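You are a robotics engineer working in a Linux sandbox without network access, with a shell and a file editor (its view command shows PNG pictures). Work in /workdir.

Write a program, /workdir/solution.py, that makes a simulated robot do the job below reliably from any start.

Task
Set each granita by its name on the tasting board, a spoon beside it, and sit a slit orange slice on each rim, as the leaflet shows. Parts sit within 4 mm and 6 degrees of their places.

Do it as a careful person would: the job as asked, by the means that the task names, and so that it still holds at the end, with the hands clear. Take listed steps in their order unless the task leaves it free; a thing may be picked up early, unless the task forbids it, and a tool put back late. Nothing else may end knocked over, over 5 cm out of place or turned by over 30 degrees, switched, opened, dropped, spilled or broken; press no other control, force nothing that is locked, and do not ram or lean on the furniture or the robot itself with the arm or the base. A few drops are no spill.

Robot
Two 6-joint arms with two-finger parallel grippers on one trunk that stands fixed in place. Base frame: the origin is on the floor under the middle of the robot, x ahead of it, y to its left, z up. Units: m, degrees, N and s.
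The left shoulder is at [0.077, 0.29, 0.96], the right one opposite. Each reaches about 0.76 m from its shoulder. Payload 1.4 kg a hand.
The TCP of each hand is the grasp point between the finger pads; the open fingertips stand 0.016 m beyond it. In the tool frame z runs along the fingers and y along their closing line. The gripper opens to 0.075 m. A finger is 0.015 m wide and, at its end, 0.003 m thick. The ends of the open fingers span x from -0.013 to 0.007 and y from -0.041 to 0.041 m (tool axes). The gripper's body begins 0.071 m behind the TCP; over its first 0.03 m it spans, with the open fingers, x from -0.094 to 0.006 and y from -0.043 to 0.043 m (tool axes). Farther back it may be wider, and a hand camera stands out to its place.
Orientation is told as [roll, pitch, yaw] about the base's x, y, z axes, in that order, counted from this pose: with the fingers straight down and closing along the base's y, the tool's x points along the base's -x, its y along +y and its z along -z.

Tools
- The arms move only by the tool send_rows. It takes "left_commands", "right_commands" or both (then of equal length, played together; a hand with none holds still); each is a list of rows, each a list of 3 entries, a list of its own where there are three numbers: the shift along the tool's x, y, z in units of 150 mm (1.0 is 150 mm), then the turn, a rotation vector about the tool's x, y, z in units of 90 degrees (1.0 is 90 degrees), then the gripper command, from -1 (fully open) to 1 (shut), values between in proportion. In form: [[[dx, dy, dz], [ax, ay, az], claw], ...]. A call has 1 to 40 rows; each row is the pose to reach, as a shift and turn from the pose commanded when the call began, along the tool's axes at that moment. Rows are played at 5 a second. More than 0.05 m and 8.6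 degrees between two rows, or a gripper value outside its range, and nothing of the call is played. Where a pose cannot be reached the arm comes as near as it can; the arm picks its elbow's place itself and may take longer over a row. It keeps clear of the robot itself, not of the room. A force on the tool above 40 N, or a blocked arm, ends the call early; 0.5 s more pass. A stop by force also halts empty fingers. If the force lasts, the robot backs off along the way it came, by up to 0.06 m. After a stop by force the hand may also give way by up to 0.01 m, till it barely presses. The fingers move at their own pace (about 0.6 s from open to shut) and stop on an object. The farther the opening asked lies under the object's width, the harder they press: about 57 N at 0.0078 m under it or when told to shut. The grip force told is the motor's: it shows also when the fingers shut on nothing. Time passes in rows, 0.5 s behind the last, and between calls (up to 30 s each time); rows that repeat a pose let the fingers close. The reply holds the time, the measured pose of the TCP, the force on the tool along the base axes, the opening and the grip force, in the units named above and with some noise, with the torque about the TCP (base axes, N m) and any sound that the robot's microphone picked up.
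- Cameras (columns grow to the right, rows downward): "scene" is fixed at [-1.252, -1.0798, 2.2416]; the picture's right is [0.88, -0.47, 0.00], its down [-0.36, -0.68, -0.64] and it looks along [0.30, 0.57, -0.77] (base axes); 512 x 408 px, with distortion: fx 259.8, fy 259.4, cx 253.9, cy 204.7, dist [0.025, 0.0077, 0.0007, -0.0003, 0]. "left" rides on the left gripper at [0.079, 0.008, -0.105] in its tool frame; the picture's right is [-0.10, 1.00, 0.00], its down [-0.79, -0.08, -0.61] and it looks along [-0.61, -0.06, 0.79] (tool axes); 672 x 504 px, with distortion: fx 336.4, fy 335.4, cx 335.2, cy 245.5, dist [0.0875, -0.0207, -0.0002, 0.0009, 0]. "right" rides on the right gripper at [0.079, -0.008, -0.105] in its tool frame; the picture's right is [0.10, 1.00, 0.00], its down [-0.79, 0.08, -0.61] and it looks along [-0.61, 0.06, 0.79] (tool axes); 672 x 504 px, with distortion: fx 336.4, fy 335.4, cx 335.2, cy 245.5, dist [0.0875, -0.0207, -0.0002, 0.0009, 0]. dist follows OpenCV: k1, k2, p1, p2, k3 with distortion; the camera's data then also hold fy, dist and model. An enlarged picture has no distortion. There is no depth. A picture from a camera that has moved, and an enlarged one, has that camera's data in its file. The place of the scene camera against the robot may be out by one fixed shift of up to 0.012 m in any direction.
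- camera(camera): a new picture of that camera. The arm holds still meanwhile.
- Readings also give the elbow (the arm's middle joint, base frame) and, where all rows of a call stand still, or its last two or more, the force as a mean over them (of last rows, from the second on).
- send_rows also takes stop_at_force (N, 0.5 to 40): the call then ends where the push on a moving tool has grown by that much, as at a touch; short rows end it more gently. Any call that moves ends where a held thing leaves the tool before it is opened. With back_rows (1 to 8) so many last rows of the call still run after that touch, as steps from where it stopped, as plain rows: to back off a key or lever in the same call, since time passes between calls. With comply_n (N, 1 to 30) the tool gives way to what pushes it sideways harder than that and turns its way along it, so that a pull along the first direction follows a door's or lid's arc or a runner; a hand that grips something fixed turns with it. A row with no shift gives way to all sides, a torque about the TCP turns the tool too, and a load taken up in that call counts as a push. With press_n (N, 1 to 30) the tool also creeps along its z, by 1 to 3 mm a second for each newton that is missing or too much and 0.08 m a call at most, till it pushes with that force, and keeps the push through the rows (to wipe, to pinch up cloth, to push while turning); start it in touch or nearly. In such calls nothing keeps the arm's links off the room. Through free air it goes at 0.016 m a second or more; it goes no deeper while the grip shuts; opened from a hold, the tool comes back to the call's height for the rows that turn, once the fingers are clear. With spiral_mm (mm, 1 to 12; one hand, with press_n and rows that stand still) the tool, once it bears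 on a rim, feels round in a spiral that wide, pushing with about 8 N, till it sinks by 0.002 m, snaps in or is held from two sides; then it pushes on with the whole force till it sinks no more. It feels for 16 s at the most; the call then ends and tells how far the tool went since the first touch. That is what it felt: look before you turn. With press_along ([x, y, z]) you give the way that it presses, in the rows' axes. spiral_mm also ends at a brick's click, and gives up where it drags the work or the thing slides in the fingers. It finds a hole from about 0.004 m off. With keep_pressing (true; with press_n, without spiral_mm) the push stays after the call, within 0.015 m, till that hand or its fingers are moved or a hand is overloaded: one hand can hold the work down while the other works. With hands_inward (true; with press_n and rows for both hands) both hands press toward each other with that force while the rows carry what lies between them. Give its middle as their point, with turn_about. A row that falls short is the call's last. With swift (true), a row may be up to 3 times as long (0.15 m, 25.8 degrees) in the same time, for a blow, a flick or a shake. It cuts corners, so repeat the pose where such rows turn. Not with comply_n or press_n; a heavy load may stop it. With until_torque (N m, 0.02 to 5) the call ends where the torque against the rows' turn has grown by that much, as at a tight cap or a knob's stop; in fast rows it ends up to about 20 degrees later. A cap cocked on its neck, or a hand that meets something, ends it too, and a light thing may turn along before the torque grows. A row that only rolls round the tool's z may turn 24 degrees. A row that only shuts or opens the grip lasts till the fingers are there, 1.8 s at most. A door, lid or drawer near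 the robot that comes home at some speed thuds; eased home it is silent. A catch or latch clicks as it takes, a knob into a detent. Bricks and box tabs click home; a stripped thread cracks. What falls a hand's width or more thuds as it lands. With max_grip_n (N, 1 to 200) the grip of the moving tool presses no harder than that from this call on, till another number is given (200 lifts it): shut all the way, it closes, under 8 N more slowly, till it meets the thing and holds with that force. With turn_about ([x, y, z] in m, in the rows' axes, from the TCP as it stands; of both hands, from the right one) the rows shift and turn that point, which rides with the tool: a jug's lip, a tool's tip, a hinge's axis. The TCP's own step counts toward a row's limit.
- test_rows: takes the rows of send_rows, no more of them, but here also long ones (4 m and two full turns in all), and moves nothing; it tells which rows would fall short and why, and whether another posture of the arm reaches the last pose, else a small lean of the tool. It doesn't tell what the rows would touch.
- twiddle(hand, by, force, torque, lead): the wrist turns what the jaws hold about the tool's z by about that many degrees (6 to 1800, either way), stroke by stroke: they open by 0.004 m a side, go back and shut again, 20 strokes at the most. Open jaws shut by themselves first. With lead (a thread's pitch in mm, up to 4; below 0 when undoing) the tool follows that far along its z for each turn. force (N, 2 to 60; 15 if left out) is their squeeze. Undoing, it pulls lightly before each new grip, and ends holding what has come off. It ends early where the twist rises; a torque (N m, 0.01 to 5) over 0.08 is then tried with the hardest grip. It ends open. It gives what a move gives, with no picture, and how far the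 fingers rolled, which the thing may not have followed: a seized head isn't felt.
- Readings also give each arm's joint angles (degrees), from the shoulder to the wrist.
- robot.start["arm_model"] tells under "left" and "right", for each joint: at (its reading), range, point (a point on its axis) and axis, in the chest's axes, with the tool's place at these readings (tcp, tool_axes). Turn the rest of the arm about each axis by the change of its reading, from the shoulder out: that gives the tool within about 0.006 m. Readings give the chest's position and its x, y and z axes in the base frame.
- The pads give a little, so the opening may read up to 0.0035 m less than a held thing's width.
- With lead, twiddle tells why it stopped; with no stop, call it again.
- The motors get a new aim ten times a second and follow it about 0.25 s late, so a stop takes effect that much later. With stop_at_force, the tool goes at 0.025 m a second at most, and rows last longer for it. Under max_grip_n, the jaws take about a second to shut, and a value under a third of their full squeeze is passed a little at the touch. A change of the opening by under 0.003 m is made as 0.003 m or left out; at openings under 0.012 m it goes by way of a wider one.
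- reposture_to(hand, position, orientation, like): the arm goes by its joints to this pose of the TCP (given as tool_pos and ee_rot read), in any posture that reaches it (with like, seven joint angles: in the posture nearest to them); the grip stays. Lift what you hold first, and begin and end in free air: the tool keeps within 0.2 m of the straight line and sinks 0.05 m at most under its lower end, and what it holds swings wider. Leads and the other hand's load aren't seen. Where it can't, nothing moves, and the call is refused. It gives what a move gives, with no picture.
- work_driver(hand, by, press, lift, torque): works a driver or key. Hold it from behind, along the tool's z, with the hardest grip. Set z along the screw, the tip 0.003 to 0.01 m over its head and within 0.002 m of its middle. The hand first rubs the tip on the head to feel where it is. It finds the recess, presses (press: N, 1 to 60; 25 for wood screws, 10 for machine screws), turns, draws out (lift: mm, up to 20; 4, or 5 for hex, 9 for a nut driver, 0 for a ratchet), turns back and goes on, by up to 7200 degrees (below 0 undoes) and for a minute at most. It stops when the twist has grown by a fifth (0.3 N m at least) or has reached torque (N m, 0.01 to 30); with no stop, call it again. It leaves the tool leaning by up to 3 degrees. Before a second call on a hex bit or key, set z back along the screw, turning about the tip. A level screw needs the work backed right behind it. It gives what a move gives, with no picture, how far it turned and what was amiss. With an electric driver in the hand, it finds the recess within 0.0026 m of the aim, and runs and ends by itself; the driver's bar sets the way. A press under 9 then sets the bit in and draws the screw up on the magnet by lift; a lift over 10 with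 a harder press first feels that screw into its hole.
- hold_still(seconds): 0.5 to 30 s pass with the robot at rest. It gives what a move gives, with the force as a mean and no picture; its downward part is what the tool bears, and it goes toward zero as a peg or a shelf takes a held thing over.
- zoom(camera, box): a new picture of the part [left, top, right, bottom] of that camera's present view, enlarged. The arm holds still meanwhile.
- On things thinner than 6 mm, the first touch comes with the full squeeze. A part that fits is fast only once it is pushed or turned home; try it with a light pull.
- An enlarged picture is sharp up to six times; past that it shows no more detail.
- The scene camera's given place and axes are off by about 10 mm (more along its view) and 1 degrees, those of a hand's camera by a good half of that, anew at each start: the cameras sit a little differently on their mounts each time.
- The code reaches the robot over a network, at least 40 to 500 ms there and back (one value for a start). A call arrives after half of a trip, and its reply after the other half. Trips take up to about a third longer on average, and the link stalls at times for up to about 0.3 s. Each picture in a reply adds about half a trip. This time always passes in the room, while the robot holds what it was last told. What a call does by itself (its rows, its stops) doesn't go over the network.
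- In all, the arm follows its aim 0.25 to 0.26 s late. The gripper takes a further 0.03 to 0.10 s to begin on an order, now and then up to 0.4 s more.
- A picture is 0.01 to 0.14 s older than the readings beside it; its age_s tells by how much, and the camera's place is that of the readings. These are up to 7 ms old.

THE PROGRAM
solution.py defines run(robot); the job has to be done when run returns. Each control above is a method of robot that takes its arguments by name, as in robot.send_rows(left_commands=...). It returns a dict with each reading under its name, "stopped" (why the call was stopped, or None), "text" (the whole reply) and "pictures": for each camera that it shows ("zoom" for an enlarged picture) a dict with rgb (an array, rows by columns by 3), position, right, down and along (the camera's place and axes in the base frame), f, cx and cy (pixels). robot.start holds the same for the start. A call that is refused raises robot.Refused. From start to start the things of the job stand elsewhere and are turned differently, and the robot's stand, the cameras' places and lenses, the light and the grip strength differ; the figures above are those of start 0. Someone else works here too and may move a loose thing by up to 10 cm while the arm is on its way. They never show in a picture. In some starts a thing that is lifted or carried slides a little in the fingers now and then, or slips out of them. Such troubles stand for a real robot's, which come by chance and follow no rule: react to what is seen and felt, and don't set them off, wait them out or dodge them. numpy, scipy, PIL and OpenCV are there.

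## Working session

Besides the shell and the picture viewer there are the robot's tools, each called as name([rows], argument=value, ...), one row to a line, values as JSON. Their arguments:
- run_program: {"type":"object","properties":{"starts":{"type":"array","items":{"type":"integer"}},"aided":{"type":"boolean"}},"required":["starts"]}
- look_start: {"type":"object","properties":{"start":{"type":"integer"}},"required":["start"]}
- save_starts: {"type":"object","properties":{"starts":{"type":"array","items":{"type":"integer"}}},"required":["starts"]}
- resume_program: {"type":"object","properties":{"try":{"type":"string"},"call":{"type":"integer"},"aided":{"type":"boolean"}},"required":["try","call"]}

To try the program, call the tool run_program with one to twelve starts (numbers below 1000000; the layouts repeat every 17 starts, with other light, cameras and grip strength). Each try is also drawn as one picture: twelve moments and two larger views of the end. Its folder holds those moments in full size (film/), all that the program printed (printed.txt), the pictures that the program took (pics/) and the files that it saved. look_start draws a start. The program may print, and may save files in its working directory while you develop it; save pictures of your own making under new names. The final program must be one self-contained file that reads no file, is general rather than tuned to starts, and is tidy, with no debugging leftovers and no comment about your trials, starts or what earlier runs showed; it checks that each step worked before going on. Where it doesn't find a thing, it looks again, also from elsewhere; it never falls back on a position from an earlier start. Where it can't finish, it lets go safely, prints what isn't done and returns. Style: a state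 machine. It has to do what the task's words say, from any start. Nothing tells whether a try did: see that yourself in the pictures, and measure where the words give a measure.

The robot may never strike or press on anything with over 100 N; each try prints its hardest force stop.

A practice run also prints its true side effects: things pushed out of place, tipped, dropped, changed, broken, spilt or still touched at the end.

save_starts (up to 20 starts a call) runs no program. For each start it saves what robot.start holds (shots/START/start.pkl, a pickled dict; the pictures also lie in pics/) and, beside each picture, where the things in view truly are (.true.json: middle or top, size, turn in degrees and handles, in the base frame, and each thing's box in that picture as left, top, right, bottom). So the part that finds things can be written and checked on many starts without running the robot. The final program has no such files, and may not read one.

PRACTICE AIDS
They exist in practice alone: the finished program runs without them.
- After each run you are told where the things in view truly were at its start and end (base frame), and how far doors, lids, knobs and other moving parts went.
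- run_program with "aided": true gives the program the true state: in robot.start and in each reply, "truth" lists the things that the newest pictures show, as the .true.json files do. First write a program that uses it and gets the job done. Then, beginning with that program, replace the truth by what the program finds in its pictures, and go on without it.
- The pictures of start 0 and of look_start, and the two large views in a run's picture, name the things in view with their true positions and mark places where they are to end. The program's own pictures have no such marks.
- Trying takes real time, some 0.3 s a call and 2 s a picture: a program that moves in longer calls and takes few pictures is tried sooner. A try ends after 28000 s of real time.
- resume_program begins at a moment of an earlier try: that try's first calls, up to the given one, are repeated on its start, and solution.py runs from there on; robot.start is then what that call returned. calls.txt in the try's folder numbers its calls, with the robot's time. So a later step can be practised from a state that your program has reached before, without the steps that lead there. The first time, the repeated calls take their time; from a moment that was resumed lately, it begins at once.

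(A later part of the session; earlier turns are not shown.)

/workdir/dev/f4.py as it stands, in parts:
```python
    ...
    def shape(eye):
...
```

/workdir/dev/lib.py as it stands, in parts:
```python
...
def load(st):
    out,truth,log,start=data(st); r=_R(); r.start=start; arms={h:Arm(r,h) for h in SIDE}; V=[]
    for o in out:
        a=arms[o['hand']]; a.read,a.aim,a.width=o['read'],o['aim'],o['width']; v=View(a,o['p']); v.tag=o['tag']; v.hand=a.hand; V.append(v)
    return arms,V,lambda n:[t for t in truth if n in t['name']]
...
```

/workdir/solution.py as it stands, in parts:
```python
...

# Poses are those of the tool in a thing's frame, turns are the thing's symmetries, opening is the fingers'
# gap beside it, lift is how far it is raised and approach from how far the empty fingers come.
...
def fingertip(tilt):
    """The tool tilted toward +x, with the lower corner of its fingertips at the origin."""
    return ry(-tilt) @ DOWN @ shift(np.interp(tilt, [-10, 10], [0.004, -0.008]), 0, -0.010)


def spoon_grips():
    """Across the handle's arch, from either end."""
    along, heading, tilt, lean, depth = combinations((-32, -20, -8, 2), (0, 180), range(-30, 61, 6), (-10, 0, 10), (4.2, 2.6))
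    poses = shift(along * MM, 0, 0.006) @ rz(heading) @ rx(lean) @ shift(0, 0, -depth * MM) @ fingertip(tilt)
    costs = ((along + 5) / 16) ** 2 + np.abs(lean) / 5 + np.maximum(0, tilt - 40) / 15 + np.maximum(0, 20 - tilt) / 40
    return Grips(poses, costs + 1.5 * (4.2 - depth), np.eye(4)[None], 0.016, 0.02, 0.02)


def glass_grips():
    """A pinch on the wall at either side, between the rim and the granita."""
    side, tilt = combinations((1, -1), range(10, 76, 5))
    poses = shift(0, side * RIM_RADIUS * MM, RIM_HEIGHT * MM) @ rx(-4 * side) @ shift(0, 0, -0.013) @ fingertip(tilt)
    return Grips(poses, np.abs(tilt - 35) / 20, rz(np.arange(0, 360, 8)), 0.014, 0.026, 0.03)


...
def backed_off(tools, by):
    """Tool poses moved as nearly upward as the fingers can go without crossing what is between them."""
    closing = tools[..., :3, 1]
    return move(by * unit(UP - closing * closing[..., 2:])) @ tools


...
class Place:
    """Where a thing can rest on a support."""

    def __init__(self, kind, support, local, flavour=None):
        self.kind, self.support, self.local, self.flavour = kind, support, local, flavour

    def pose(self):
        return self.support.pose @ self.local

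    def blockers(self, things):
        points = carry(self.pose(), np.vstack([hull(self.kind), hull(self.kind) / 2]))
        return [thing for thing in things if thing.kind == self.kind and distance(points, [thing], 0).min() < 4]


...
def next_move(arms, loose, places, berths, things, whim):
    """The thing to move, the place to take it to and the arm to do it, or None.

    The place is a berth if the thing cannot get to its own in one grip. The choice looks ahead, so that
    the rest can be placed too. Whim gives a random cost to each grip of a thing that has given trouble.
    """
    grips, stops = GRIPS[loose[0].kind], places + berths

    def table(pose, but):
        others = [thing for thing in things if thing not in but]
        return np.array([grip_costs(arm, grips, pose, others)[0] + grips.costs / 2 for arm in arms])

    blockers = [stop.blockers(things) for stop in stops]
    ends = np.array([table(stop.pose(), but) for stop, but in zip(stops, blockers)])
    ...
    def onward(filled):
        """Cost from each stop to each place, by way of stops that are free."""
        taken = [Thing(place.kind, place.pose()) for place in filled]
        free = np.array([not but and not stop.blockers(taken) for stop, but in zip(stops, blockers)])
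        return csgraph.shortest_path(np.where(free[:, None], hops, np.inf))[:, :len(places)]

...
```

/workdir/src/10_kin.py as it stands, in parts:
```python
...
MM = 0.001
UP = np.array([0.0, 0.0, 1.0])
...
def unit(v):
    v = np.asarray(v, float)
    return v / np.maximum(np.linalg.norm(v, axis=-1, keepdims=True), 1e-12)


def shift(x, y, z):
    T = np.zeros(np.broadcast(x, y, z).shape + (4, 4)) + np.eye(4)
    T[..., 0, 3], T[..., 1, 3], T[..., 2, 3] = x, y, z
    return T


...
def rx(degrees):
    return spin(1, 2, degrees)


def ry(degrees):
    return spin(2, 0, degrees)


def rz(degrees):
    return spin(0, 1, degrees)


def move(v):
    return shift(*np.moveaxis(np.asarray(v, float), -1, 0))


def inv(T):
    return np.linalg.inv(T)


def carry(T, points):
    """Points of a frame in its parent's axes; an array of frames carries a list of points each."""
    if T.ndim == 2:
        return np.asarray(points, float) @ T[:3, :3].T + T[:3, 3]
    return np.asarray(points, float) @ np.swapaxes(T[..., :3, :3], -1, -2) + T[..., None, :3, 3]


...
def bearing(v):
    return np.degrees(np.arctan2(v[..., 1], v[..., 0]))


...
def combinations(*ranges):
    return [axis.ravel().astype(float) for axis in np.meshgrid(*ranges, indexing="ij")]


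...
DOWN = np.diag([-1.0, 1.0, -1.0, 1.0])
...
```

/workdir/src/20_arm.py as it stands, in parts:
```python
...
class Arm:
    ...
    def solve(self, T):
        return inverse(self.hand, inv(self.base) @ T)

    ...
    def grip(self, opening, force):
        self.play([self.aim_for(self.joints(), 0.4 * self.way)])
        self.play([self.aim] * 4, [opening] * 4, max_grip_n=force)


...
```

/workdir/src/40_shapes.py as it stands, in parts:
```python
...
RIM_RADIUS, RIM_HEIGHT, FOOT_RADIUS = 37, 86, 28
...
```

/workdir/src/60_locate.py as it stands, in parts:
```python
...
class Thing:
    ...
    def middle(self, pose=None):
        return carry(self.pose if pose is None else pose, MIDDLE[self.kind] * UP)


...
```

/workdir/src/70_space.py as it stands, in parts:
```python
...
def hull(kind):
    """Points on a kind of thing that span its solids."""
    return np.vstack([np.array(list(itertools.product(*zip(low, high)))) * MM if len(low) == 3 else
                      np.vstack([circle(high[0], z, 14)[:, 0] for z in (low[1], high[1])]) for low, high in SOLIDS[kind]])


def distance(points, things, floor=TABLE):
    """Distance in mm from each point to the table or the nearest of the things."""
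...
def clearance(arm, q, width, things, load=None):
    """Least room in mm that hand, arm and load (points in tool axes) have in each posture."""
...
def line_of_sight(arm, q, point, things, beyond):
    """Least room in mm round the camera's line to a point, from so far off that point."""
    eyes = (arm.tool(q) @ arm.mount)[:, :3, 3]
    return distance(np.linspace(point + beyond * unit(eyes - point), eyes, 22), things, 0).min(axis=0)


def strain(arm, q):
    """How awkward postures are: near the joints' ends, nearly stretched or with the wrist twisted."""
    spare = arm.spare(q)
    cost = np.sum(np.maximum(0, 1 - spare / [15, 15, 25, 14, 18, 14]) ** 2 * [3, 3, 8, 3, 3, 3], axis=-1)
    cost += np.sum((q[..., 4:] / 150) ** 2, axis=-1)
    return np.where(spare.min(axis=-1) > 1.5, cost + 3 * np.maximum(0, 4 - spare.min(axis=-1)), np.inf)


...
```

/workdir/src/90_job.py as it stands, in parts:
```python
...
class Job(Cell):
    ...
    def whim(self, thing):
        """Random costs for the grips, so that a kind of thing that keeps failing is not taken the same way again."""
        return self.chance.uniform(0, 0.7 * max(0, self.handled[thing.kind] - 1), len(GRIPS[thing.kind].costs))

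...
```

```bash
cd /workdir && cat dev/log.py dev/fake.py dev/f3.py dev/ed.py sv.py; ls; ls dev
```

```text
import pickle,sys,time
np.set_printoptions(precision=1,suppress=True,linewidth=170)
LOG=dict(views=[],moves=[],truth={},calls=0,fits=[]); OUT=open('log.txt','w')
def say(*a): print(*a,file=OUT,flush=True)
CAL='offset gain droop wind_up base mount'.split()
def patch(owner,name):
    def deco(f):
        old=owner[name] if isinstance(owner,dict) else getattr(owner,name)
        new=functools.wraps(old)(lambda *a,**k:f(old,*a,**k))
        owner.__setitem__(name,new) if isinstance(owner,dict) else setattr(owner,name,new)
    return deco
@patch(View,'__init__')
def _(old,s,arm,p):
    old(s,arm,p); s.n=len(LOG['views']); LOG['views'].append(dict(hand=arm.hand,p=dict(p,rgb=cv2.imencode('.png',p['rgb'])[1].ravel()),read=arm.read.copy(),aim=arm.aim.copy(),width=arm.width,tag=LOG.get('tag'),truth=dict(LOG['truth']),call=LOG['calls']))
@patch(Arm,'follow')
def _(old,s,path,learn=0.,urge=0.):
    b=s.joints(); r=old(s,path,learn,urge); LOG['moves'].append(dict(tag=LOG.get('tag'),hand=s.hand,before=b,goal=np.array(path[-1]),n=len(path),after=s.joints(),aim=s.aim.copy(),read=s.read.copy(),sag=s.sag.copy(),friction=s.friction.copy(),way=s.way.copy(),weight=s.weight,learn=learn,call=LOG['calls'])); return r
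@patch(Arm,'settle')
def _(old,s,goal,*a,**k):
    P=k.get('point',np.eye(4)); A=k.get('axes',np.eye(4))[:3,:3]; n=LOG['calls']; e=gap(goal,s.tool()@P); r=old(s,goal,*a,**k); f=gap(goal,s.tool()@P)
    say('      ~',sys._getframe(3).f_code.co_name,e[:3]@A,'>',f[:3]@A,f[3:],LOG['calls']-n); return r
@patch(Arm,'grip')
def _(old,s,*a): old(s,*a); say('   grip w%.1f f%.1f'%(s.width/MM,s.squeeze))
NAME=dict(spoon='tasting spoon',glass='granita',slice='slit',rail='garnish rail',rest='spoon rest')
def truth(n): return [t for t in LOG['truth'].values() if n in t['name']]
def rel(kind,P):
    B=JOB.board.pose; L=inv(B)@P; c=carry(L,[0,0,dict(spoon=.004,glass=.053,rail=.017,rest=.007).get(kind,0)])/MM
    s='%s yaw%.1f tilt%.1f'%(c,bearing(L[:3,0]),np.degrees(np.arccos(L[2,2])))+(' roll%.1f'%np.degrees(np.arcsin(L[2,0])))*(kind=='slice')
    if truth('tasting board') and kind in NAME:
        b=truth('tasting board')[0]; I=inv(move(b['centre'][:2]+[.768])@rz(b['yaw']))
        for t in sorted(truth(NAME[kind]),key=lambda t:np.linalg.norm(carry(I,t['centre'])/MM-c))[:1]: s+=' | true %s y%d t%d'%(carry(I,t['centre'])/MM,wrap(t['yaw']-b['yaw']+180*(kind=='spoon')),t['tilt'])
    return s
@patch(globals(),'locate')
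def _(old,shape,guess,views,spread,*a,**k):
    P,f=old(shape,guess,views,spread,*a,**k); who=sys._getframe(2).f_code.co_name
    if who not in('discover','weigh_slice'):
        kind=([n for n in EDGES if EDGES[n] is shape]+['slice'])[0]; LOG['fits'].append(dict(who=who,kind=kind,guess=guess,pose=P,views=[v.n for v in views],spread=spread,match=f.match,free=[np.packbits(v.free) for v in views]))
        say('  ',who,kind,[v.n for v in views],'m%.2f s%.2f'%(f.match,f.seen),f.x[:6],rel(kind,P) if kind!='board' else '')
    return P,f
@patch(Cell,'admit')
def _(old,s,finds,count):
    for sc,t in finds[:count+2]: say('    find',t.kind,t.flavour or '','%.2f'%sc,rel(t.kind,t.pose))
    old(s,finds,count)
for _n in 'survey take_stock choose pick transfer put check review recover finish'.split():
    @patch(Job,_n)
    def _(old,s,n=_n):
        LOG['tag']=n+' '+(s.thing.kind if s.thing else ''); t=time.process_time()
        say(f"[{LOG['calls']}]",LOG['tag'],*([s.names.get(s.place,'berth'),s.arm.hand] if n=='pick' else []))
        try: return old(s)
        except Exception as e: say('!!!',repr(e)); raise
        finally:
            if n=='check': say('   ==>',s.names.get(s.place,'berth'),'DONE' if s.place in s.done else 'not done')
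            if n=='take_stock': say('    known',dict(collections.Counter(t.kind for t in s.things)),'cpu%.0f'%(time.process_time()-t))
CAP=[1100,45]; T0=time.time()
class Capped(BaseException): pass
class Spy:
    def __init__(s,r): s.r=r; s.start=r.start; s.Refused=r.Refused; s.note(r.start)
    def note(s,r):
        LOG['last']=r; new=r.get('truth') or []
        for t in new:
            one=not any(n in t['name'] for n in('tasting spoon','slice'))
            for k in [k for k,o in LOG['truth'].items() if o['name']==t['name'] and (one or np.linalg.norm(np.subtract(o['centre'],t['centre']))<.012)]:
                if 'granita' not in t['name'] and one and np.linalg.norm(np.subtract(LOG['truth'][k]['centre'],t['centre']))>.002: say('   MOVED',t['name'],np.subtract(t['centre'],LOG['truth'][k]['centre'])/MM)
                del LOG['truth'][k]
        for t in new: LOG['truth'][(t['name'],*t['centre'])]=t
        for l in r.get('text','').split('\n'):
            if 'sound' in l.lower(): say('   SOUND',l[:150])
        return r
    def __getattr__(s,n):
        def f(**k):
            LOG['calls']+=1
            if LOG['calls']>CAP[0] or time.time()-T0>CAP[1]*60: raise Capped()
            return s.note(getattr(s.r,n)(**k))
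        return f
def run(robot):
    global JOB
    robot=Spy(robot); JOB=c=Job(robot)
    try: c.run()
    except Capped: print('CAPPED',LOG['tag'],len(c.done))
    finally: pickle.dump(dict(views=LOG['views'],moves=LOG['moves'],fits=LOG['fits'],start=robot.start,board=c.board and c.board.pose,cal={a.hand:{k:getattr(a,k) for k in CAL} for a in c.arms}),open('log.pkl','wb'))
# kinematic stand-in: dry-runs planning and routes on the layouts
exec(open('dev/lib.py').read())
LAY=pickle.load(open('dev/layouts.pkl','rb'))
class Fake:
    class Refused(Exception): pass
    def __init__(s,st):
        s.start=pickle.load(open(f'shots/{st}/start.pkl','rb')); s.q={h:Arm(s,h).read for h in SIDE}; s.c={}; s.n=0; s.rows=0; s.p=0; s.w={h:.075 for h in SIDE}
    def rep(s):
        r={'stopped':None};s.n+=1
        for h,q in s.q.items():
            T=forward(h,q);g=SIDE[h]
            r[h+'_joint angles']=[-g*q[0],q[1],0,q[2],q[3],90+g*q[4],g*q[5]];r[h+'_tool_pos']=T[:3,3];r[h+'_ee_rot']=Rotation.from_matrix((T@DOWN)[:3,:3]).as_euler('xyz',degrees=True);r[h+'_gripper_width']=max(.003,s.w[h]);r[h+'_finger_force']=5
        return r
    def reposture_to(s,hand,position,orientation,like):
        s.q[hand]=inverse(hand,move(position)@rz(orientation[2])@ry(orientation[1])@rx(orientation[0])@DOWN);s.c[hand]=s.q[hand].copy();return s.rep()
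    def send_rows(s,left_commands=None,right_commands=None,**k):
        h='left' if left_commands else 'right';rows=left_commands or right_commands;T=forward(h,s.c[h]);last=np.eye(4);s.rows+=len(rows)
        assert len(rows)<=40
        for r in rows:
            v=twist(np.r_[np.array(r[0])*150,np.array(r[1])*90]);d=gap(last,v);assert np.linalg.norm(d[:3])<50 and np.linalg.norm(d[3:])<8.6,d;last=v
            s.c[h]=inverse(h,T@v);a=s.arms[h];c=s.c[h]-(a.aim_for(s.q[h],0)-a.sag-s.q[h]);s.q[h]=np.clip(s.q[h],c-FRICTION,c+FRICTION);s.w[h]=(1-r[2])*.0375
        return s.rep()
def pic(s,box=None): s.robot.p+=1; return s.robot.start['pictures'][s.hand]
Arm.picture=pic
locate=lambda shape,guess,views,*a,**k:(guess,Fit(0,0,.9,.9))
read_names=lambda b,v:list(FLAVOURS)
fit_mount=lambda a,v:None
calibrate=lambda a,v,b:(b,v)
spot_board=lambda v:T[0].pose
def ident(s,v): s.things=T[1:]
Cell.identify=ident
_tr=Cell.travel
def tr(s,arm,q,room=22,but=None,**k):
    t=time.time(); _tr(s,arm,q,room,but,**k)
    if time.time()-t>3: O.append('slow%.0f'%(time.time()-t))
Cell.travel=tr
_f=Cell.face
def face(s,*a,**k):
    r=_f(s,*a,**k)
    if not r: O.append('noview')
    return r
Cell.face=face
_put=Job.put
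def put(s): O.append(s.thing.kind[:2]+(str(s.places.index(s.place)//3) if s.place in s.places else 'b')+s.arm.hand[0]); return _put(s)
Job.put=put
for st in map(int,sys.argv[1:]):
    t0=time.time();T=[Thing(*t) for t in LAY[st]];O=[];r=Fake(st);j=Job(r);r.arms={a.hand:a for a in j.arms};j.run()
    print(st,*O,'calls',r.n,'rows',r.rows,'pics',r.p,'%.0fs'%(time.time()-t0),flush=True)
exec(open('dev/lib.py').read())
LAY=pickle.load(open('dev/layouts.pkl','rb'))
tilt=np.arange(-20,76,4.)
G=Grips(rx(-90)@shift(-.002,0,.0065)@fingertip(tilt),0*tilt,ry(np.array([0,180])),.012,.026,.02)
for st in range(17):
    r=_R(); r.start=pickle.load(open(f'shots/{st}/start.pkl','rb')); arms=[Arm(r,h) for h in SIDE]; T=[Thing(*t) for t in LAY[st]]; B=T[0].pose
    gl=[Thing('glass',B@recess_pose(k)) for k in range(4)]; obs=gl+[t for t in T if t.kind in('board','rail','rest')]+[Thing('robot',np.eye(4))]; o=[]
    sl=sorted([t for t in T if t.kind=='slice'],key=lambda t:carry(inv(B),t.middle())[0])
    A=np.array([[grip_costs(a,G,s.pose,obs)[0] for a in arms] for s in sl])
    for g in gl:
        hs=np.arange(0,121,5); E=np.array([[grip_costs(a,G,g.pose@rz(h)@ON_RIM,obs)[0] for a in arms] for h in hs])
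        s=''
        for i in range(len(sl)):
            ok=((A[i]<7)&(E<7)).any(axis=2)
            s+=' %3d%s'%(hs[ok.any(1)][0],'lr'[ok[ok.any(1)][0].argmax()]) if ok.any() else '   --'
        o.append(s)
    print('%2d'%st,' |'.join(o),' maxtilt',[[int(tilt[a<7].max()) if (a<7).any() else None for a in s] for s in A[[0,-1]]])
def sub(f,a,b):
    s=open(f).read(); assert s.count(a)==1,(f,a,s.count(a)); open(f,'w').write(s.replace(a,b))
def between(f,a,b,new):
    s=open(f).read(); i=s.index(a); j=s.index(b,i) if b else len(s); open(f,'w').write(s[:i]+new+s[j:])
exec(open('/workdir/dev/lib.py').read())
L,arms,view=run_log(sys.argv[1])
if len(sys.argv)==2: print([(i,o['tag']) for i,o in enumerate(L['views']) if o['tag']!='cal'])
else: overlay(L,view,list(map(int,sys.argv[4:])),int(sys.argv[2]),float(sys.argv[3]))
__pycache__
a.txt
b.txt
build.sh
dev
km.py
lay.png
lay.py
lay2.py
log.txt
m.png
mont.py
pics
runs
shots
solution.py
src
start0
sv.py
t.py
ba.py
ba2.py
c1.pkl
c10.pkl
c11.pkl
c12.pkl
c14.pkl
c15.pkl
c2.pkl
c3.pkl
c5.pkl
c6.pkl
c7.pkl
c9.pkl
cal.py
det.py
det2.py
e1.py
e2.py
e3.py
e4.py
e5.py
e6.py
e7.py
ed.py
exp.py
expl.py
f2.py
f3.py
f4.py
f5.py
fake.py
feas.py
fing.pkl
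fing.py
fingP.pkl
free.py
free1.pkl
free10.pkl
free11.pkl
free12.pkl
free14.pkl
free15.pkl
free2.pkl
free3.pkl
free5.pkl
free6.pkl
free7.pkl
free9.pkl
gb.py
geo.py
geo2.py
id.py
kin.py
kin_old.py
layouts.pkl
lib.py
log.py
meas.pkl
meas.py
tools.py
who.py
x1.py
```

```bash
cd /workdir && cat dev/lib.py dev/x1.py build.sh; python3 dev/f3.py
```

```text
import os;os.environ["OPENBLAS_NUM_THREADS"]="1"
import glob,pickle,json,sys,time
for _f in sorted(glob.glob('/workdir/src/*.py')): exec(compile(open(_f).read(),_f,'exec'))
np.set_printoptions(precision=2,suppress=True,linewidth=170)
STARTS=[1,2,3,5,6,7,9,10,11,12,14,15]
def data(st): return pickle.load(open(f'/workdir/runs/008_start{st}/log.pkl','rb'))
def grid(ims,cols,name='m.png',sc=1):
    ims=[cv2.resize(i,None,fx=sc,fy=sc,interpolation=cv2.INTER_AREA if sc<1 else cv2.INTER_CUBIC) for i in ims]
    H=max(i.shape[0] for i in ims);W=max(i.shape[1] for i in ims)
    ims=[np.pad(i if i.ndim==3 else np.dstack([i]*3),((0,H-i.shape[0]),(0,W-i.shape[1]),(0,0))) for i in ims]
    while len(ims)%cols: ims.append(ims[0]*0)
    cv2.imwrite('/workdir/'+name,np.vstack([np.hstack(ims[i:i+cols]) for i in range(0,len(ims),cols)])[:,:,::-1])

class _R: pass
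def load(st):
    out,truth,log,start=data(st); r=_R(); r.start=start; arms={h:Arm(r,h) for h in SIDE}; V=[]
    for o in out:
        a=arms[o['hand']]; a.read,a.aim,a.width=o['read'],o['aim'],o['width']; v=View(a,o['p']); v.tag=o['tag']; v.hand=a.hand; V.append(v)
    return arms,V,lambda n:[t for t in truth if n in t['name']]
def draw(v,shape,T,col=(0,255,0),im=None):
    im=v.picture['rgb'].copy() if im is None else im
    for k,L in shape(inv(T)[:3,3]):
        r=carry(T,L[:,0])
        for p,ok in zip(lens(v.picture,r),v.shows(r)): cv2.circle(im,tuple((p*16).astype(int).tolist()),14,col if ok else (0,0,255),-1,cv2.LINE_AA,4)
    return im

def loadc(st):
    arms,V,get=load(st); cal,B=pickle.load(open(f'/workdir/dev/c{st}.pkl','rb'))
    for h,a in arms.items(): a.__dict__.update(cal[h])
    for v in V: v.mask_robot()
    t=get('board')[0]; W=B@inv(move(t['centre'][:2]+[.768])@rz(t['yaw']))
    return arms,V,get,B,W
def run_log(name):
    L=pickle.load(open(glob.glob(f'/workdir/runs/{name}*/log.pkl')[0] if '_' not in name else f'/workdir/runs/{name}/log.pkl','rb')); r=_R(); r.start=L['start']; arms={h:Arm(r,h) for h in SIDE}
    for h,a in arms.items(): a.__dict__.update(L['cal'][h])
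    def view(i):
        o=L['views'][i]; a=arms[o['hand']]; a.read,a.aim,a.width=o['read'],o['aim'],o['width']; p=dict(o['p'])
        if p['rgb'].ndim<3: p['rgb']=cv2.imdecode(p['rgb'],1)
        v=View(a,p).mask_robot(); v.tag=o['tag']; v.o=o; return v
    return L,arms,view
def show(view,idx,cols=3,sc=.66):
    ims=[]
    for i in idx:
        v=view(i); im=np.ascontiguousarray(v.picture['rgb'][::-1,::-1]); cv2.putText(im,f'{i} {v.tag}',(5,22),0,.8,(0,255,255),2); ims.append(im)
    grid(ims,cols,sc=sc)
if os.path.exists('/workdir/m.png'): os.remove('/workdir/m.png')
def tw(L,v):
    tb=[t for t in v.o['truth'].values() if 'tasting board' in t['name']][0]
    return L['board']@inv(move(tb['centre'][:2]+[.768])@rz(tb['yaw']))
def fitview(L,view,f,k=0):
    v=view(f['views'][k]); v.free=np.unpackbits(f['free'][k])[:v.free.size].reshape(v.free.shape); return v
def overlay(L,view,idx,cols=2,sc=1):
    ims=[]
    for i in idx:
        v=view(i); im=None
        for f in L['fits']:
            if i in f['views']: v=fitview(L,view,f,f['views'].index(i)); im=draw(v,EDGES[f['kind']],inv(v.camera())@f['pose'],im=im)
        im=np.ascontiguousarray((v.picture['rgb'] if im is None else im)[::-1,::-1]); cv2.putText(im,f'{i} {v.tag}',(5,22),0,.8,(0,255,255),2); ims.append(im)
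    grid(ims,cols,sc=sc); return ims
CAP[:]=[420,20]
VAR={0:('edge',0,1),1:('edge',0,2),2:('edge',0,3),3:('edge',0,4),4:('edge',30.5,2),5:('edge',30,1),6:('face',0,2),7:('face',0,5),8:('face',2,3),10:('edge',0,1.5)}
def face_grips():
    heading,tilt,lean=combinations((0,180),range(-30,61,6),(0,))
    return Grips(rx(-90)@rz(heading)@shift(0,0,.006)@fingertip(tilt),np.abs(tilt-20)/30,np.eye(4)[None],.014,.028,.02)
def xrun(s):
    robot=s.arms[0].robot; how,op,F=VAR[which(robot)]; print(how,op,F)
    s.survey(); s.take_stock(); grips=GRIPS['slice']=face_grips() if how=='face' else GRIPS['slice']
    for t in s.every('slice'):
      try:
        s.thing=t; LOG['tag']='x'
        cs=[grip_costs(a,grips,t.pose,s.obstacles(t))[0]+grips.costs for a in s.arms]; arm=s.arms[np.argmin(np.min(cs,axis=1))]
        s.inspect(t,arm); c,turns=grip_costs(arm,grips,t.pose,s.obstacles(t)); k=(c+grips.costs).argmin(); t.pose=t.pose@turns[k]; G=t.pose@grips.poses[k]
        arm.jaws(s.widest(G)); s.travel(arm,arm.solve(backed_off(G,.035))); s.edge(G,[.02])
        locate(slice_edges,t.pose,[s.look_at(t)],STRAY); s.edge(G,[.008,0]); s.look_at(t); s.hold=inv(arm.tool())@t.pose; P=t.pose; o=[]
        rec=lambda:o.append('%.1f/%.1f'%(arm.width/MM,arm.squeeze))
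        try:
            if op>20: arm.play([arm.aim]*3,[.0345]*3,max_grip_n=F); rec()
            arm.grip(op*MM,F)
        except Setback as e: o.append('LEFT')
        rec(); arm.take(robot.hold_still(seconds=2)); rec(); s.look_at(t)
        s.steer(shift(0,0,.008)@P,(1.5,1.5,2.5),tries=3); rec(); locate(slice_edges,arm.tool()@s.hold,[s.look_at(t)],STRAY); arm.take(robot.hold_still(seconds=8)); rec()
        s.steer(P,(1.5,1.5,1.5),tries=3); s.let_go(); s.look_at(t); s.inspect(t,arm); print('%.0f'%(carry(inv(s.board.pose),P[:3,3])[0]/MM),*o)
      except Setback as e: print(str(e)[:60]); s.clear_hand()
    s.finish()
Job.run=xrun
#!/bin/sh
# ./build.sh [extra dev files]
cd /workdir && cat src/*.py "$@" > solution.py && python3 -c "import runpy; assert runpy.run_path('solution.py')['run']" && echo built
 0   15l  15l  15l  15l |  15l  15l  15l  15l |  30l  30l  30l  30l |  30r  30r  30r  30r  maxtilt [[64, 64], [64, 64]]
 1    0r   0r   0r   0r |   0r   0r   0r   0r |   0r   0r   0r   0r |   0r   0r   0r   0r  maxtilt [[64, 56], [64, 60]]
 2   15l  15l  15l  15l |  10l  10l  10l  10l |  20l  20l  20l  20l |  35r  35r  35r  35r  maxtilt [[64, 64], [64, 64]]
 3   20l  20l  20l  20l |  25l  25l  25l  25l |  50r  50r  50r  50r |  40r  40r  40r  40r  maxtilt [[64, 64], [64, 64]]
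 4   15l  15l  15l  15l |  15l  15l  15l  15l |  30l  30l  30l  30l |  35r  35r  35r  35r  maxtilt [[64, 64], [64, 64]]
 5   15l  15l  15l  15l |  20l  20l  20l  20l |  40r  40r  40r  40r |  25r  25r  25r  25r  maxtilt [[64, 64], [64, 64]]
 6   15l  15l  15l  15l |  15l  15l  15l  15l |  25l  25l  25l  25l |  35r  35r  35r  35r  maxtilt [[64, 64], [64, 64]]
 7   20l  20l  20l  20l |  15l  15l  15l  15l |  25l  25l  25l  25l |  40r  40r  40r  40r  maxtilt [[64, 64], [64, 64]]
 8   15l  15l  15l  15l |  15l  15l  15l  15l |  30l  30l  30l  30l |   --   --  35r  35r  maxtilt [[64, None], [64, 64]]
 9   15l  15l  15l  15l |  10l  10l  10l  10l |  20l  20l  20l  20l |  35r  35r  35r  35r  maxtilt [[64, 64], [64, 64]]
10   30l  30l  30l  30l |  30l  30l  30l  30l |  30l  30l  30l  30l |   --   --  55r  55r  maxtilt [[64, None], [64, 64]]
11   30l  30l  30l  30l |  25l  25l  25l  25l |  30l  30l  30l  30l |  55r  55r  55r  55r  maxtilt [[64, 64], [64, 64]]
12   15l  15l  15l  15l |  15l  15l  15l  15l |  20l  20l  20l  20l |  35r  35r  35r  35r  maxtilt [[64, 64], [64, 64]]
13   15l  15l  15l  15l |  15l  15l  15l  15l |  20l  20l  20l  20l |  35r  35r  35r  35r  maxtilt [[64, 64], [64, 64]]
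14   10l  10l  10l  10l |  15l  15l  15l  15l |  40r  40r  40r  40r |  25r  25r  25r  25r  maxtilt [[64, 64], [64, 64]]
15   30l  30l  30l  30l |  30l  30l  30l  30l |  35l  35l  35l  35l |  55r  55r  55r  55r  maxtilt [[64, 64], [64, 64]]
16   15l  15l  15l  15l |  15l  15l  15l  15l |  20l  20l  20l  20l |  35r  35r  35r  35r  maxtilt [[64, 64], [64, 64]]
```

View /workdir/start0/pics/000_scene.png

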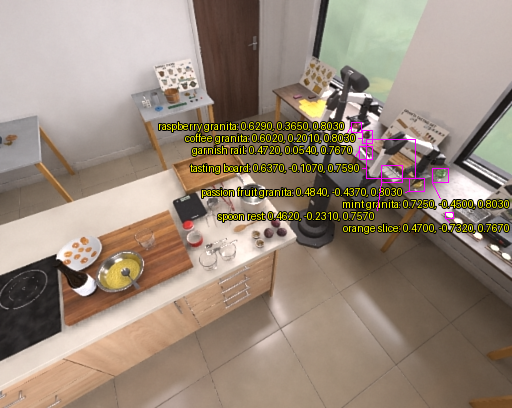

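```bash
cd /workdir && cat > t.py <<'E'
exec(open('dev/lib.py').read())
LAY=pickle.load(open('dev/layouts.pkl','rb'))
for st in range(17):
    T=[Thing(*t) for t in LAY[st]]; B=T[0].pose
    f=lambda t:'%d,%d'%tuple(carry(inv(B),t.middle())[:2]/MM)
    y=lambda t:'@%d'%bearing((inv(B)@t.pose)[:3,0])
    rest=[t for t in T if t.kind=='rest'][0]
    print(st,'B',(B[:2,3]/MM).astype(int),int(bearing(B[:3,0])),'G',*[f(t) for t in T if t.kind=='glass'],'rail',*[f(t)+y(t) for t in T if t.kind=='rail'],'rest',f(rest)+y(rest),*['S'+f(t)+y(t) for t in T if t.kind=='spoon' and distance(t.middle(),[rest],0)>15])
E
python3 t.py; grep -h "put board" runs/014*/log.txt | awk '{print $4,$5}' | tr '\n' ' '; grep -h "put glass \[" runs/014*/log.txt | awk '{print $4,$5}' | tr '\n' ' '; grep -n "MOVED\|^\[" runs/015_start3/log.txt | head
```

```text
0 B [ 637 -107] -90 G 330,-153 -471,-8 343,87 -308,-35 rail -161,-165@-15 rest 124,-174@-6
1 B [ 468 -211] -134 G 460,-66 -342,34 330,157 -387,-95 rail -117,-193@-13 rest 105,-175@0
2 B [629 -65] -89 G 365,-194 -345,85 427,35 -415,-106 rail -173,-117@-4 rest 155,-167@-2
3 B [ 687 -113] -87 G 338,-221 -327,-14 366,4 -343,-140 rail -107,-199@-7 rest 81,-174@6 S267,-143@174
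4 B [ 640 -105] -90 G 366,-170 -356,-25 332,49 -357,-165 rail -127,-172@-5 rest 108,-173@-11
5 B [ 643 -163] -89 G 302,-193 -387,104 316,-78 -389,-36 rail -128,-155@14 rest 103,-180@8
6 B [643 -70] -89 G 292,-192 -415,50 332,-73 -337,-165 rail -103,-139@-22 rest 86,-178@-5
7 B [645 -56] -90 G 309,-122 -366,113 346,122 -339,-56 rail -143,-177@25 rest 121,-176@-15 S-13,-158@84
8 B [ 648 -105] -89 G 342,-134 -388,-35 322,3 -341,-182 rail -161,-155@-36 rest 111,-181@-2
9 B [638 -62] -88 G 372,-139 -343,94 347,97 -349,-113 rail -88,-151@-1 rest 119,-184@3
10 B [691  11] -90 G 451,-189 -349,8 322,41 -356,-91 rail -86,-181@-24 rest 155,-183@-9
11 B [687  -1] -90 G 379,-198 -332,99 334,18 -309,-78 rail -88,-166@18 rest 206,-158@-2
12 B [630 -70] -90 G 350,-138 -302,17 322,36 -298,-149 rail -79,-168@-2 rest 99,-184@-1 S253,-159@-85
13 B [636 -57] -89 G 328,-199 -321,118 452,-75 -326,-174 rail -108,-134@13 rest 154,-170@-7
14 B [ 640 -145] -87 G 264,-177 -450,72 395,95 -362,-130 rail -156,-131@-10 rest 26,-185@-1
15 B [689 -10] -91 G 338,-172 -375,-85 342,76 -261,-221 rail -113,-160@-4 rest 163,-163@-6
16 B [638 -62] -89 G 373,-134 -370,88 395,-4 -355,-105 rail -157,-150@22 rest 188,-168@-5
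m0.85 s0.53 m0.74 s0.51 m0.73 s0.49 m0.83 s0.53 m0.78 s0.36 m0.78 s0.42 m0.79 s0.41 m0.83 s0.41 m0.77 s0.52 m0.74 s0.51 m0.75 s0.50 m0.78 s0.52 m0.80 s0.42 m0.80 s0.42 m0.85 s0.41 m0.83 s0.41 m0.75 s0.51 m0.80 s0.41 m0.80 s0.41 m0.80 s0.41 m0.81 s0.37 m0.81 s0.41 m0.80 s0.41 m0.78 s0.41 m0.86 s0.44 m0.82 s0.08 m0.57 s0.23 m0.00 s0.00 1:[0] survey 
2:[57] take_stock 
32:   MOVED garnish rail [10. -2.  0.]
46:   MOVED garnish rail [2. 0. 0.]
51:   MOVED garnish rail [2. 0. 0.]
66:   MOVED garnish rail [3. 0. 0.]
85:[270] finish slice
```

```bash
cd /workdir && cp -r src dev/src_ctx5 && cat > src/75_plan.py <<'E'


# ---------------------------------------------------------------- choosing grips and the order of work

# Poses are those of the tool in a thing's frame, turns are the thing's symmetries, opening is the fingers' gap
# beside it, lift is how far it is raised and approach from how far the fingers come; force and weight are in N.
Grips = collections.namedtuple("Grips", "poses costs turns opening lift approach force weight")


def fingertip(tilt):
    """The tool tilted toward +x, with the lower corner of its fingertips at the origin."""
    return ry(-tilt) @ DOWN @ shift(np.interp(tilt, [-10, 10], [0.004, -0.008]), 0, -0.010)


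def spoon_grips():
    """Across the handle's arch, from either end."""
    along, heading, tilt, lean, depth = combinations((-32, -20, -8, 2), (0, 180), range(-30, 61, 6), (-10, 0, 10), (4, 2.6))
    poses = shift(along * MM, 0, 0.006) @ rz(heading) @ rx(lean) @ shift(0, 0, -depth * MM) @ fingertip(tilt)
    costs = ((along + 5) / 16) ** 2 + np.abs(lean) / 5 + np.maximum(0, tilt - 40) / 15 + np.maximum(0, 20 - tilt) / 40
    return Grips(poses, costs + 1.5 * (4 - depth), np.eye(4)[None], 0.016, 0.02, 0.02, 25, 0.1)


def glass_grips():
    """A pinch on the wall at either side, between the rim and the granita."""
    side, tilt = combinations((1, -1), range(10, 76, 5))
    ahead, depth = np.interp(tilt, [15, 35, 50, 65, 75], [-8, -2.6, 2, 8, 14]), np.interp(tilt, [45, 75], [13, 9.5])
    poses = (shift(0, side * RIM_RADIUS * MM, RIM_HEIGHT * MM) @ rx(-4 * side)
             @ shift(ahead * MM, 0, -depth * MM) @ fingertip(tilt))
    return Grips(poses, np.abs(tilt - 35) / 20, rz(np.arange(0, 360, 8)), 0.014, 0.026, 0.03, 30, 1.8)


def slice_grips():
    """By the faces above the slit, since a grip across the peel would crush it."""
    tilt = np.arange(-20.0, 69, 4)
    poses = rx(-90) @ shift(-0.002, 0, 0.0065) @ fingertip(tilt)
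    return Grips(poses, np.abs(tilt - 25) / 30, ry(np.array([0, 180])), 0.012, 0.033, 0.03, 6, 0.0)


GRIPS = {"spoon": spoon_grips(), "glass": glass_grips(), "slice": slice_grips()}


def backed_off(tools, by):
    """Tool poses moved as nearly upward as the fingers can go without crossing what is between them."""
    closing = tools[..., :3, 1]
    return move(by * unit(UP - closing * closing[..., 2:])) @ tools


def grip_costs(arm, grips, poses, things):
    """What each grip (rows) costs with a thing in each of some poses (columns)."""
    tools = poses[None] @ grips.poses[:, None]
    q = arm.solve(np.array([tools, backed_off(tools, grips.approach), shift(0, 0, grips.lift) @ tools]))
    costs = strain(arm, q).max(axis=0)
    room = np.where(np.isfinite(costs), 99.0, -9.0)
    for level in q:
        left = room > -2
        room[left] = np.minimum(room[left], clearance(arm, level[left], grips.opening, things))
    left = room > -2
    costs = np.where(left, costs + 3 * np.exp(-room / 2), np.inf)
    costs[left] += 2.5 * (line_of_sight(arm, q[1][left], tools[left][:, :3, 3], things, 0.025) < 1)
    return costs + grips.costs[:, None] / 2


class Place(Thing):
    """Where a thing can rest on a support.

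    Swings are angles round the support at which it may be set down instead, if the support is then turned.
    """

    def __init__(self, kind, support, local, flavour=None, swings=(0,)):
        self.kind, self.support, self.local, self.flavour, self.swings = kind, support, local, flavour, np.array(swings)

    @property
    def pose(self):
        return self.support.pose @ self.local

    def ends(self):
        """The poses in which a thing may be set down, and what each costs."""
        turns = GRIPS[self.kind].turns
        poses = (self.support.pose @ rz(self.swings) @ self.local)[:, None] @ turns
        return poses.reshape(-1, 4, 4), np.repeat(3 * (self.swings != 0) + np.abs(self.swings) / 25, len(turns))

    def blockers(self, things):
        points = carry(self.support.pose @ rz(self.swings) @ self.local, np.vstack([hull(self.kind), hull(self.kind) / 2]))
        return [thing for thing in things if thing.kind == self.kind and distance(points, [thing], 0).min() < 4]

    def costs(self, arm, things):
        poses, extra = self.ends()
        return (grip_costs(arm, GRIPS[self.kind], poses, things) + extra).min(axis=1)


def spot_of(thing):
    return Place(thing.kind, Thing("table", np.eye(4)), thing.pose)


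REGRIP = 7.0    # what it costs to set a thing down on the way
LATER = 60.0    # what it costs to leave a thing for which there is no way as yet


def next_move(arms, loose, places, berths, things, whim):
    """The thing to move, the place to take it to and the arm to do it, or None.

    The place is a berth if the thing cannot get to its own in one grip. The choice looks ahead, so that
    the rest can be placed too. Whim gives a random cost to each grip of a thing that has given trouble.
    """
    stops = places + berths

    def table(place, but):
        return np.array([place.costs(arm, [thing for thing in things if thing not in but]) for arm in arms])

    blockers = [stop.blockers(things) for stop in stops]
    ends = np.array([table(stop, but) for stop, but in zip(stops, blockers)])
    now = np.array([(table(spot_of(thing), [thing]) + whim(thing) + ends).min(axis=2) for thing in loose])
    later = np.array([(table(spot_of(thing), loose) + ends).min(axis=(1, 2)) for thing in loose])
    now[np.array([[but not in ([], [thing]) for but in blockers] for thing in loose])] = np.inf
    hops = np.array([(end + ends).min(axis=(1, 2)) + REGRIP for end in ends])
    misfit = np.array([[0 if thing.flavour == place.flavour else np.inf for place in places] for thing in loose])

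    def onward(filled):
        """Cost from each stop to each place, by way of stops that are free."""
        free = np.array([not but and not stop.blockers(filled) for stop, but in zip(stops, blockers)])
        return csgraph.shortest_path(np.where(free[:, None], hops, np.inf))[:, :len(places)]

    first, options = now[..., None] + onward([])[:, None], []
    for k, place in enumerate(places):
        rest = np.minimum((later[..., None] + onward([place])).min(axis=1) + misfit, LATER)
        for i, thing in enumerate(loose):
            others = np.delete(np.delete(rest, i, axis=0), k, axis=1)
            stop, arm = np.unravel_index(first[i, ..., k].argmin(), now.shape[1:])
            total = first[i, stop, arm, k] + misfit[i, k] + others[optimize.linear_sum_assignment(others)].sum()
            options.append((total, thing, stops[stop], arms[arm]))
    best = min(options, key=lambda option: option[0])
    return best[1:] if np.isfinite(best[0]) else None
E
sed -n 1,140p runs/014*/log.txt | cut -c1-170 | sed -n 28,75p
```

```text
[86] choose 
   inspect spoon [36, 37] m0.81 s1.00 [-0.6  0.5  0.2 -1.7 -0.2  0.1] [ 181.9 -183.3    1.1] yaw83.5 tilt1.4 | true [ 184. -181.    0.] y84 t2
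[92] pick spoon the raspberry spoon right
      ~ pick [1.9 0.1 1.2] > [ 0.  -0.7  0.5] [ 0.1  0.4 -0.1] 3
   pick spoon [38] m0.83 s0.95 [-0.6 -0.5  0.2  0.1  0.1  0. ] [ 182.4 -183.9    1.3] yaw83.6 tilt1.2 | true [ 184. -181.    0.] y84 t2
      ~ pick [-2.9 -0.1 -2.3] > [-0.4 -0.7 -0.6] [-0.3  0.1  0.2] 1
      ~ pick [-1.9 -0.3 -0.9] > [-0.8 -0.5 -0.6] [ 0.1 -0.2 -0.1] 1
   grip w4.1 f24.7
      ~ pick [0.6 0.  0.5] > [0.6 0.  0.5] [ 0.2 -0.1  0. ] 0
   look_in_hand spoon [39] m0.89 s0.38 [-1.1 -0.3  0.2  0.6  0.3  0.1] [ 182.6 -184.4   22. ] yaw83.7 tilt0.8 | true [ 184. -181.   21.] y84 t2
[107] transfer spoon
[108] put spoon
      ~ put [-3.6 -1.1 -4.5] > [-0.6 -0.6 -1.8] [-0.   0.1 -0.2] 4
   look_in_hand spoon [40] m0.88 s0.28 [ 1.  -0.1 -0.  -0.5 -0.6 -0.1] [-25.1   0.3  12.5] yaw89.7 tilt0.7 | true [-26.   0.  11.] y90 t1
   put board [40] m0.85 s0.53 [ 0.5  0.  -0.3 -0.1 -0.  -0.1] 
      ~ lay [-1.6  0.4 -2.7] > [-0.  -0.  -1.1] [-0.1  0.1  0.3] 1
      ~ lay [3.5 1.2 3.8] > [3.7 1.3 3.7] [ 0.4 -0.7 -0.2] 3
      ~ let_go [-1.3 -0.6 -6.4] > [1.  0.5 2. ] [ 0.2 -0.2  0. ] 4
      ~ let_go [ 0.1 -0.4 -1.2] > [ 0.1 -0.4 -1.2] [ 0.2 -0.1  0. ] 0
   inspect spoon [41, 42] m0.87 s1.00 [ 3.4  1.5  1.7  1.1 -0.8 -0.2] [-27.4   3.3   1.7] yaw89.8 tilt1.3 | true [-27.   3.   0.] y90 t2
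[133] check spoon
   ==> the raspberry spoon not done
[133] choose spoon
   inspect spoon [43, 44] m0.85 s1.00 [-0.6  1.4  0.3  0.4 -0.2  0.1] [ 102.3 -174.4    1.6] yaw83.6 tilt1.1 | true [ 105. -173.    0.] y84 t2
[137] pick spoon the mint spoon right
      ~ pick [-1.1 -1.1 -0.7] > [ 0.7 -0.3  0.1] [ 0.1 -0.3 -0.1] 1
   pick spoon [45] m0.86 s0.92 [-0.3 -1.   0.   0.   0.1 -0. ] [ 103.3 -174.8    1.6] yaw83.6 tilt1.0 | true [ 105. -173.    0.] y84 t2
      ~ pick [-1.3  0.7 -2.3] > [-1.3  0.7 -2.3] [-0.1  0.2  0.1] 0
      ~ pick [-0.4 -1.3 -1.1] > [ 0.6  0.2 -0. ] [0.6 0.2 0.4] 3
   grip w4.1 f24.1
      ~ pick [ 0.6 -0.4  0.9] > [ 0.6 -0.4  0.9] [-0.  -0.2 -0.1] 0
   look_in_hand spoon [46] m0.92 s0.36 [ 0.4  0.3  0.6 -1.2  0.4  0.5] [ 103.5 -173.7   23.1] yaw84.0 tilt1.4 | true [ 104. -171.   21.] y85 t2
[151] transfer spoon
[152] put spoon
      ~ put [-0.2 -0.2  0.1] > [-0.2 -0.2  0.1] [-0.2  0.  -0.2] 0
   look_in_hand spoon [47] m0.88 s0.31 [ 0.6 -0.  -0.6 -0.5 -0.1  0.1] [90.4  0.6 13.5] yaw89.9 tilt0.7 | true [91.  2. 12.] y90 t2
   put board [47] m0.74 s0.51 [-0.4  0.4  0.  -0.   0.1  0. ] 
      ~ lay [-1.2 -1.2 -1.2] > [ 0.8 -0.6 -1.3] [ 0.2 -0.1  0.1] 4
      ~ lay [0.3 0.5 3. ] > [2.1 1.3 3.1] [ 0.2 -0.7  0.1] 3
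      ~ let_go [ 3.2 -1.4 -1.6] > [1.1 0.6 1.5] [0.5 0.1 0.1] 1
      ~ let_go [-1.9 -0.4 -3.9] > [-0.   0.6  0.7] [ 0.1 -0.  -0.2] 2
   inspect spoon [48, 49] m0.86 s1.00 [ 3.4  1.2  1.8  0.4 -0.7  0.2] [88.8  3.4  1.8] yaw90.2 tilt0.8 | true [89.  4.  0.] y91 t2
[175] check spoon
   ==> the mint spoon not done
[175] choose spoon
   inspect spoon [50, 51] m0.85 s1.00 [-0.3  0.3 -0.  -0.1  0.2 -0. ] [88.5  3.1  1.8] yaw90.2 tilt0.6 | true [89.  4.  0.] y91 t2
[181] pick spoon the mint spoon right
      ~ pick [-0.4  0.8 -2.1] > [-0.4  0.8 -2.1] [-0.2  0.2  0.1] 0
```

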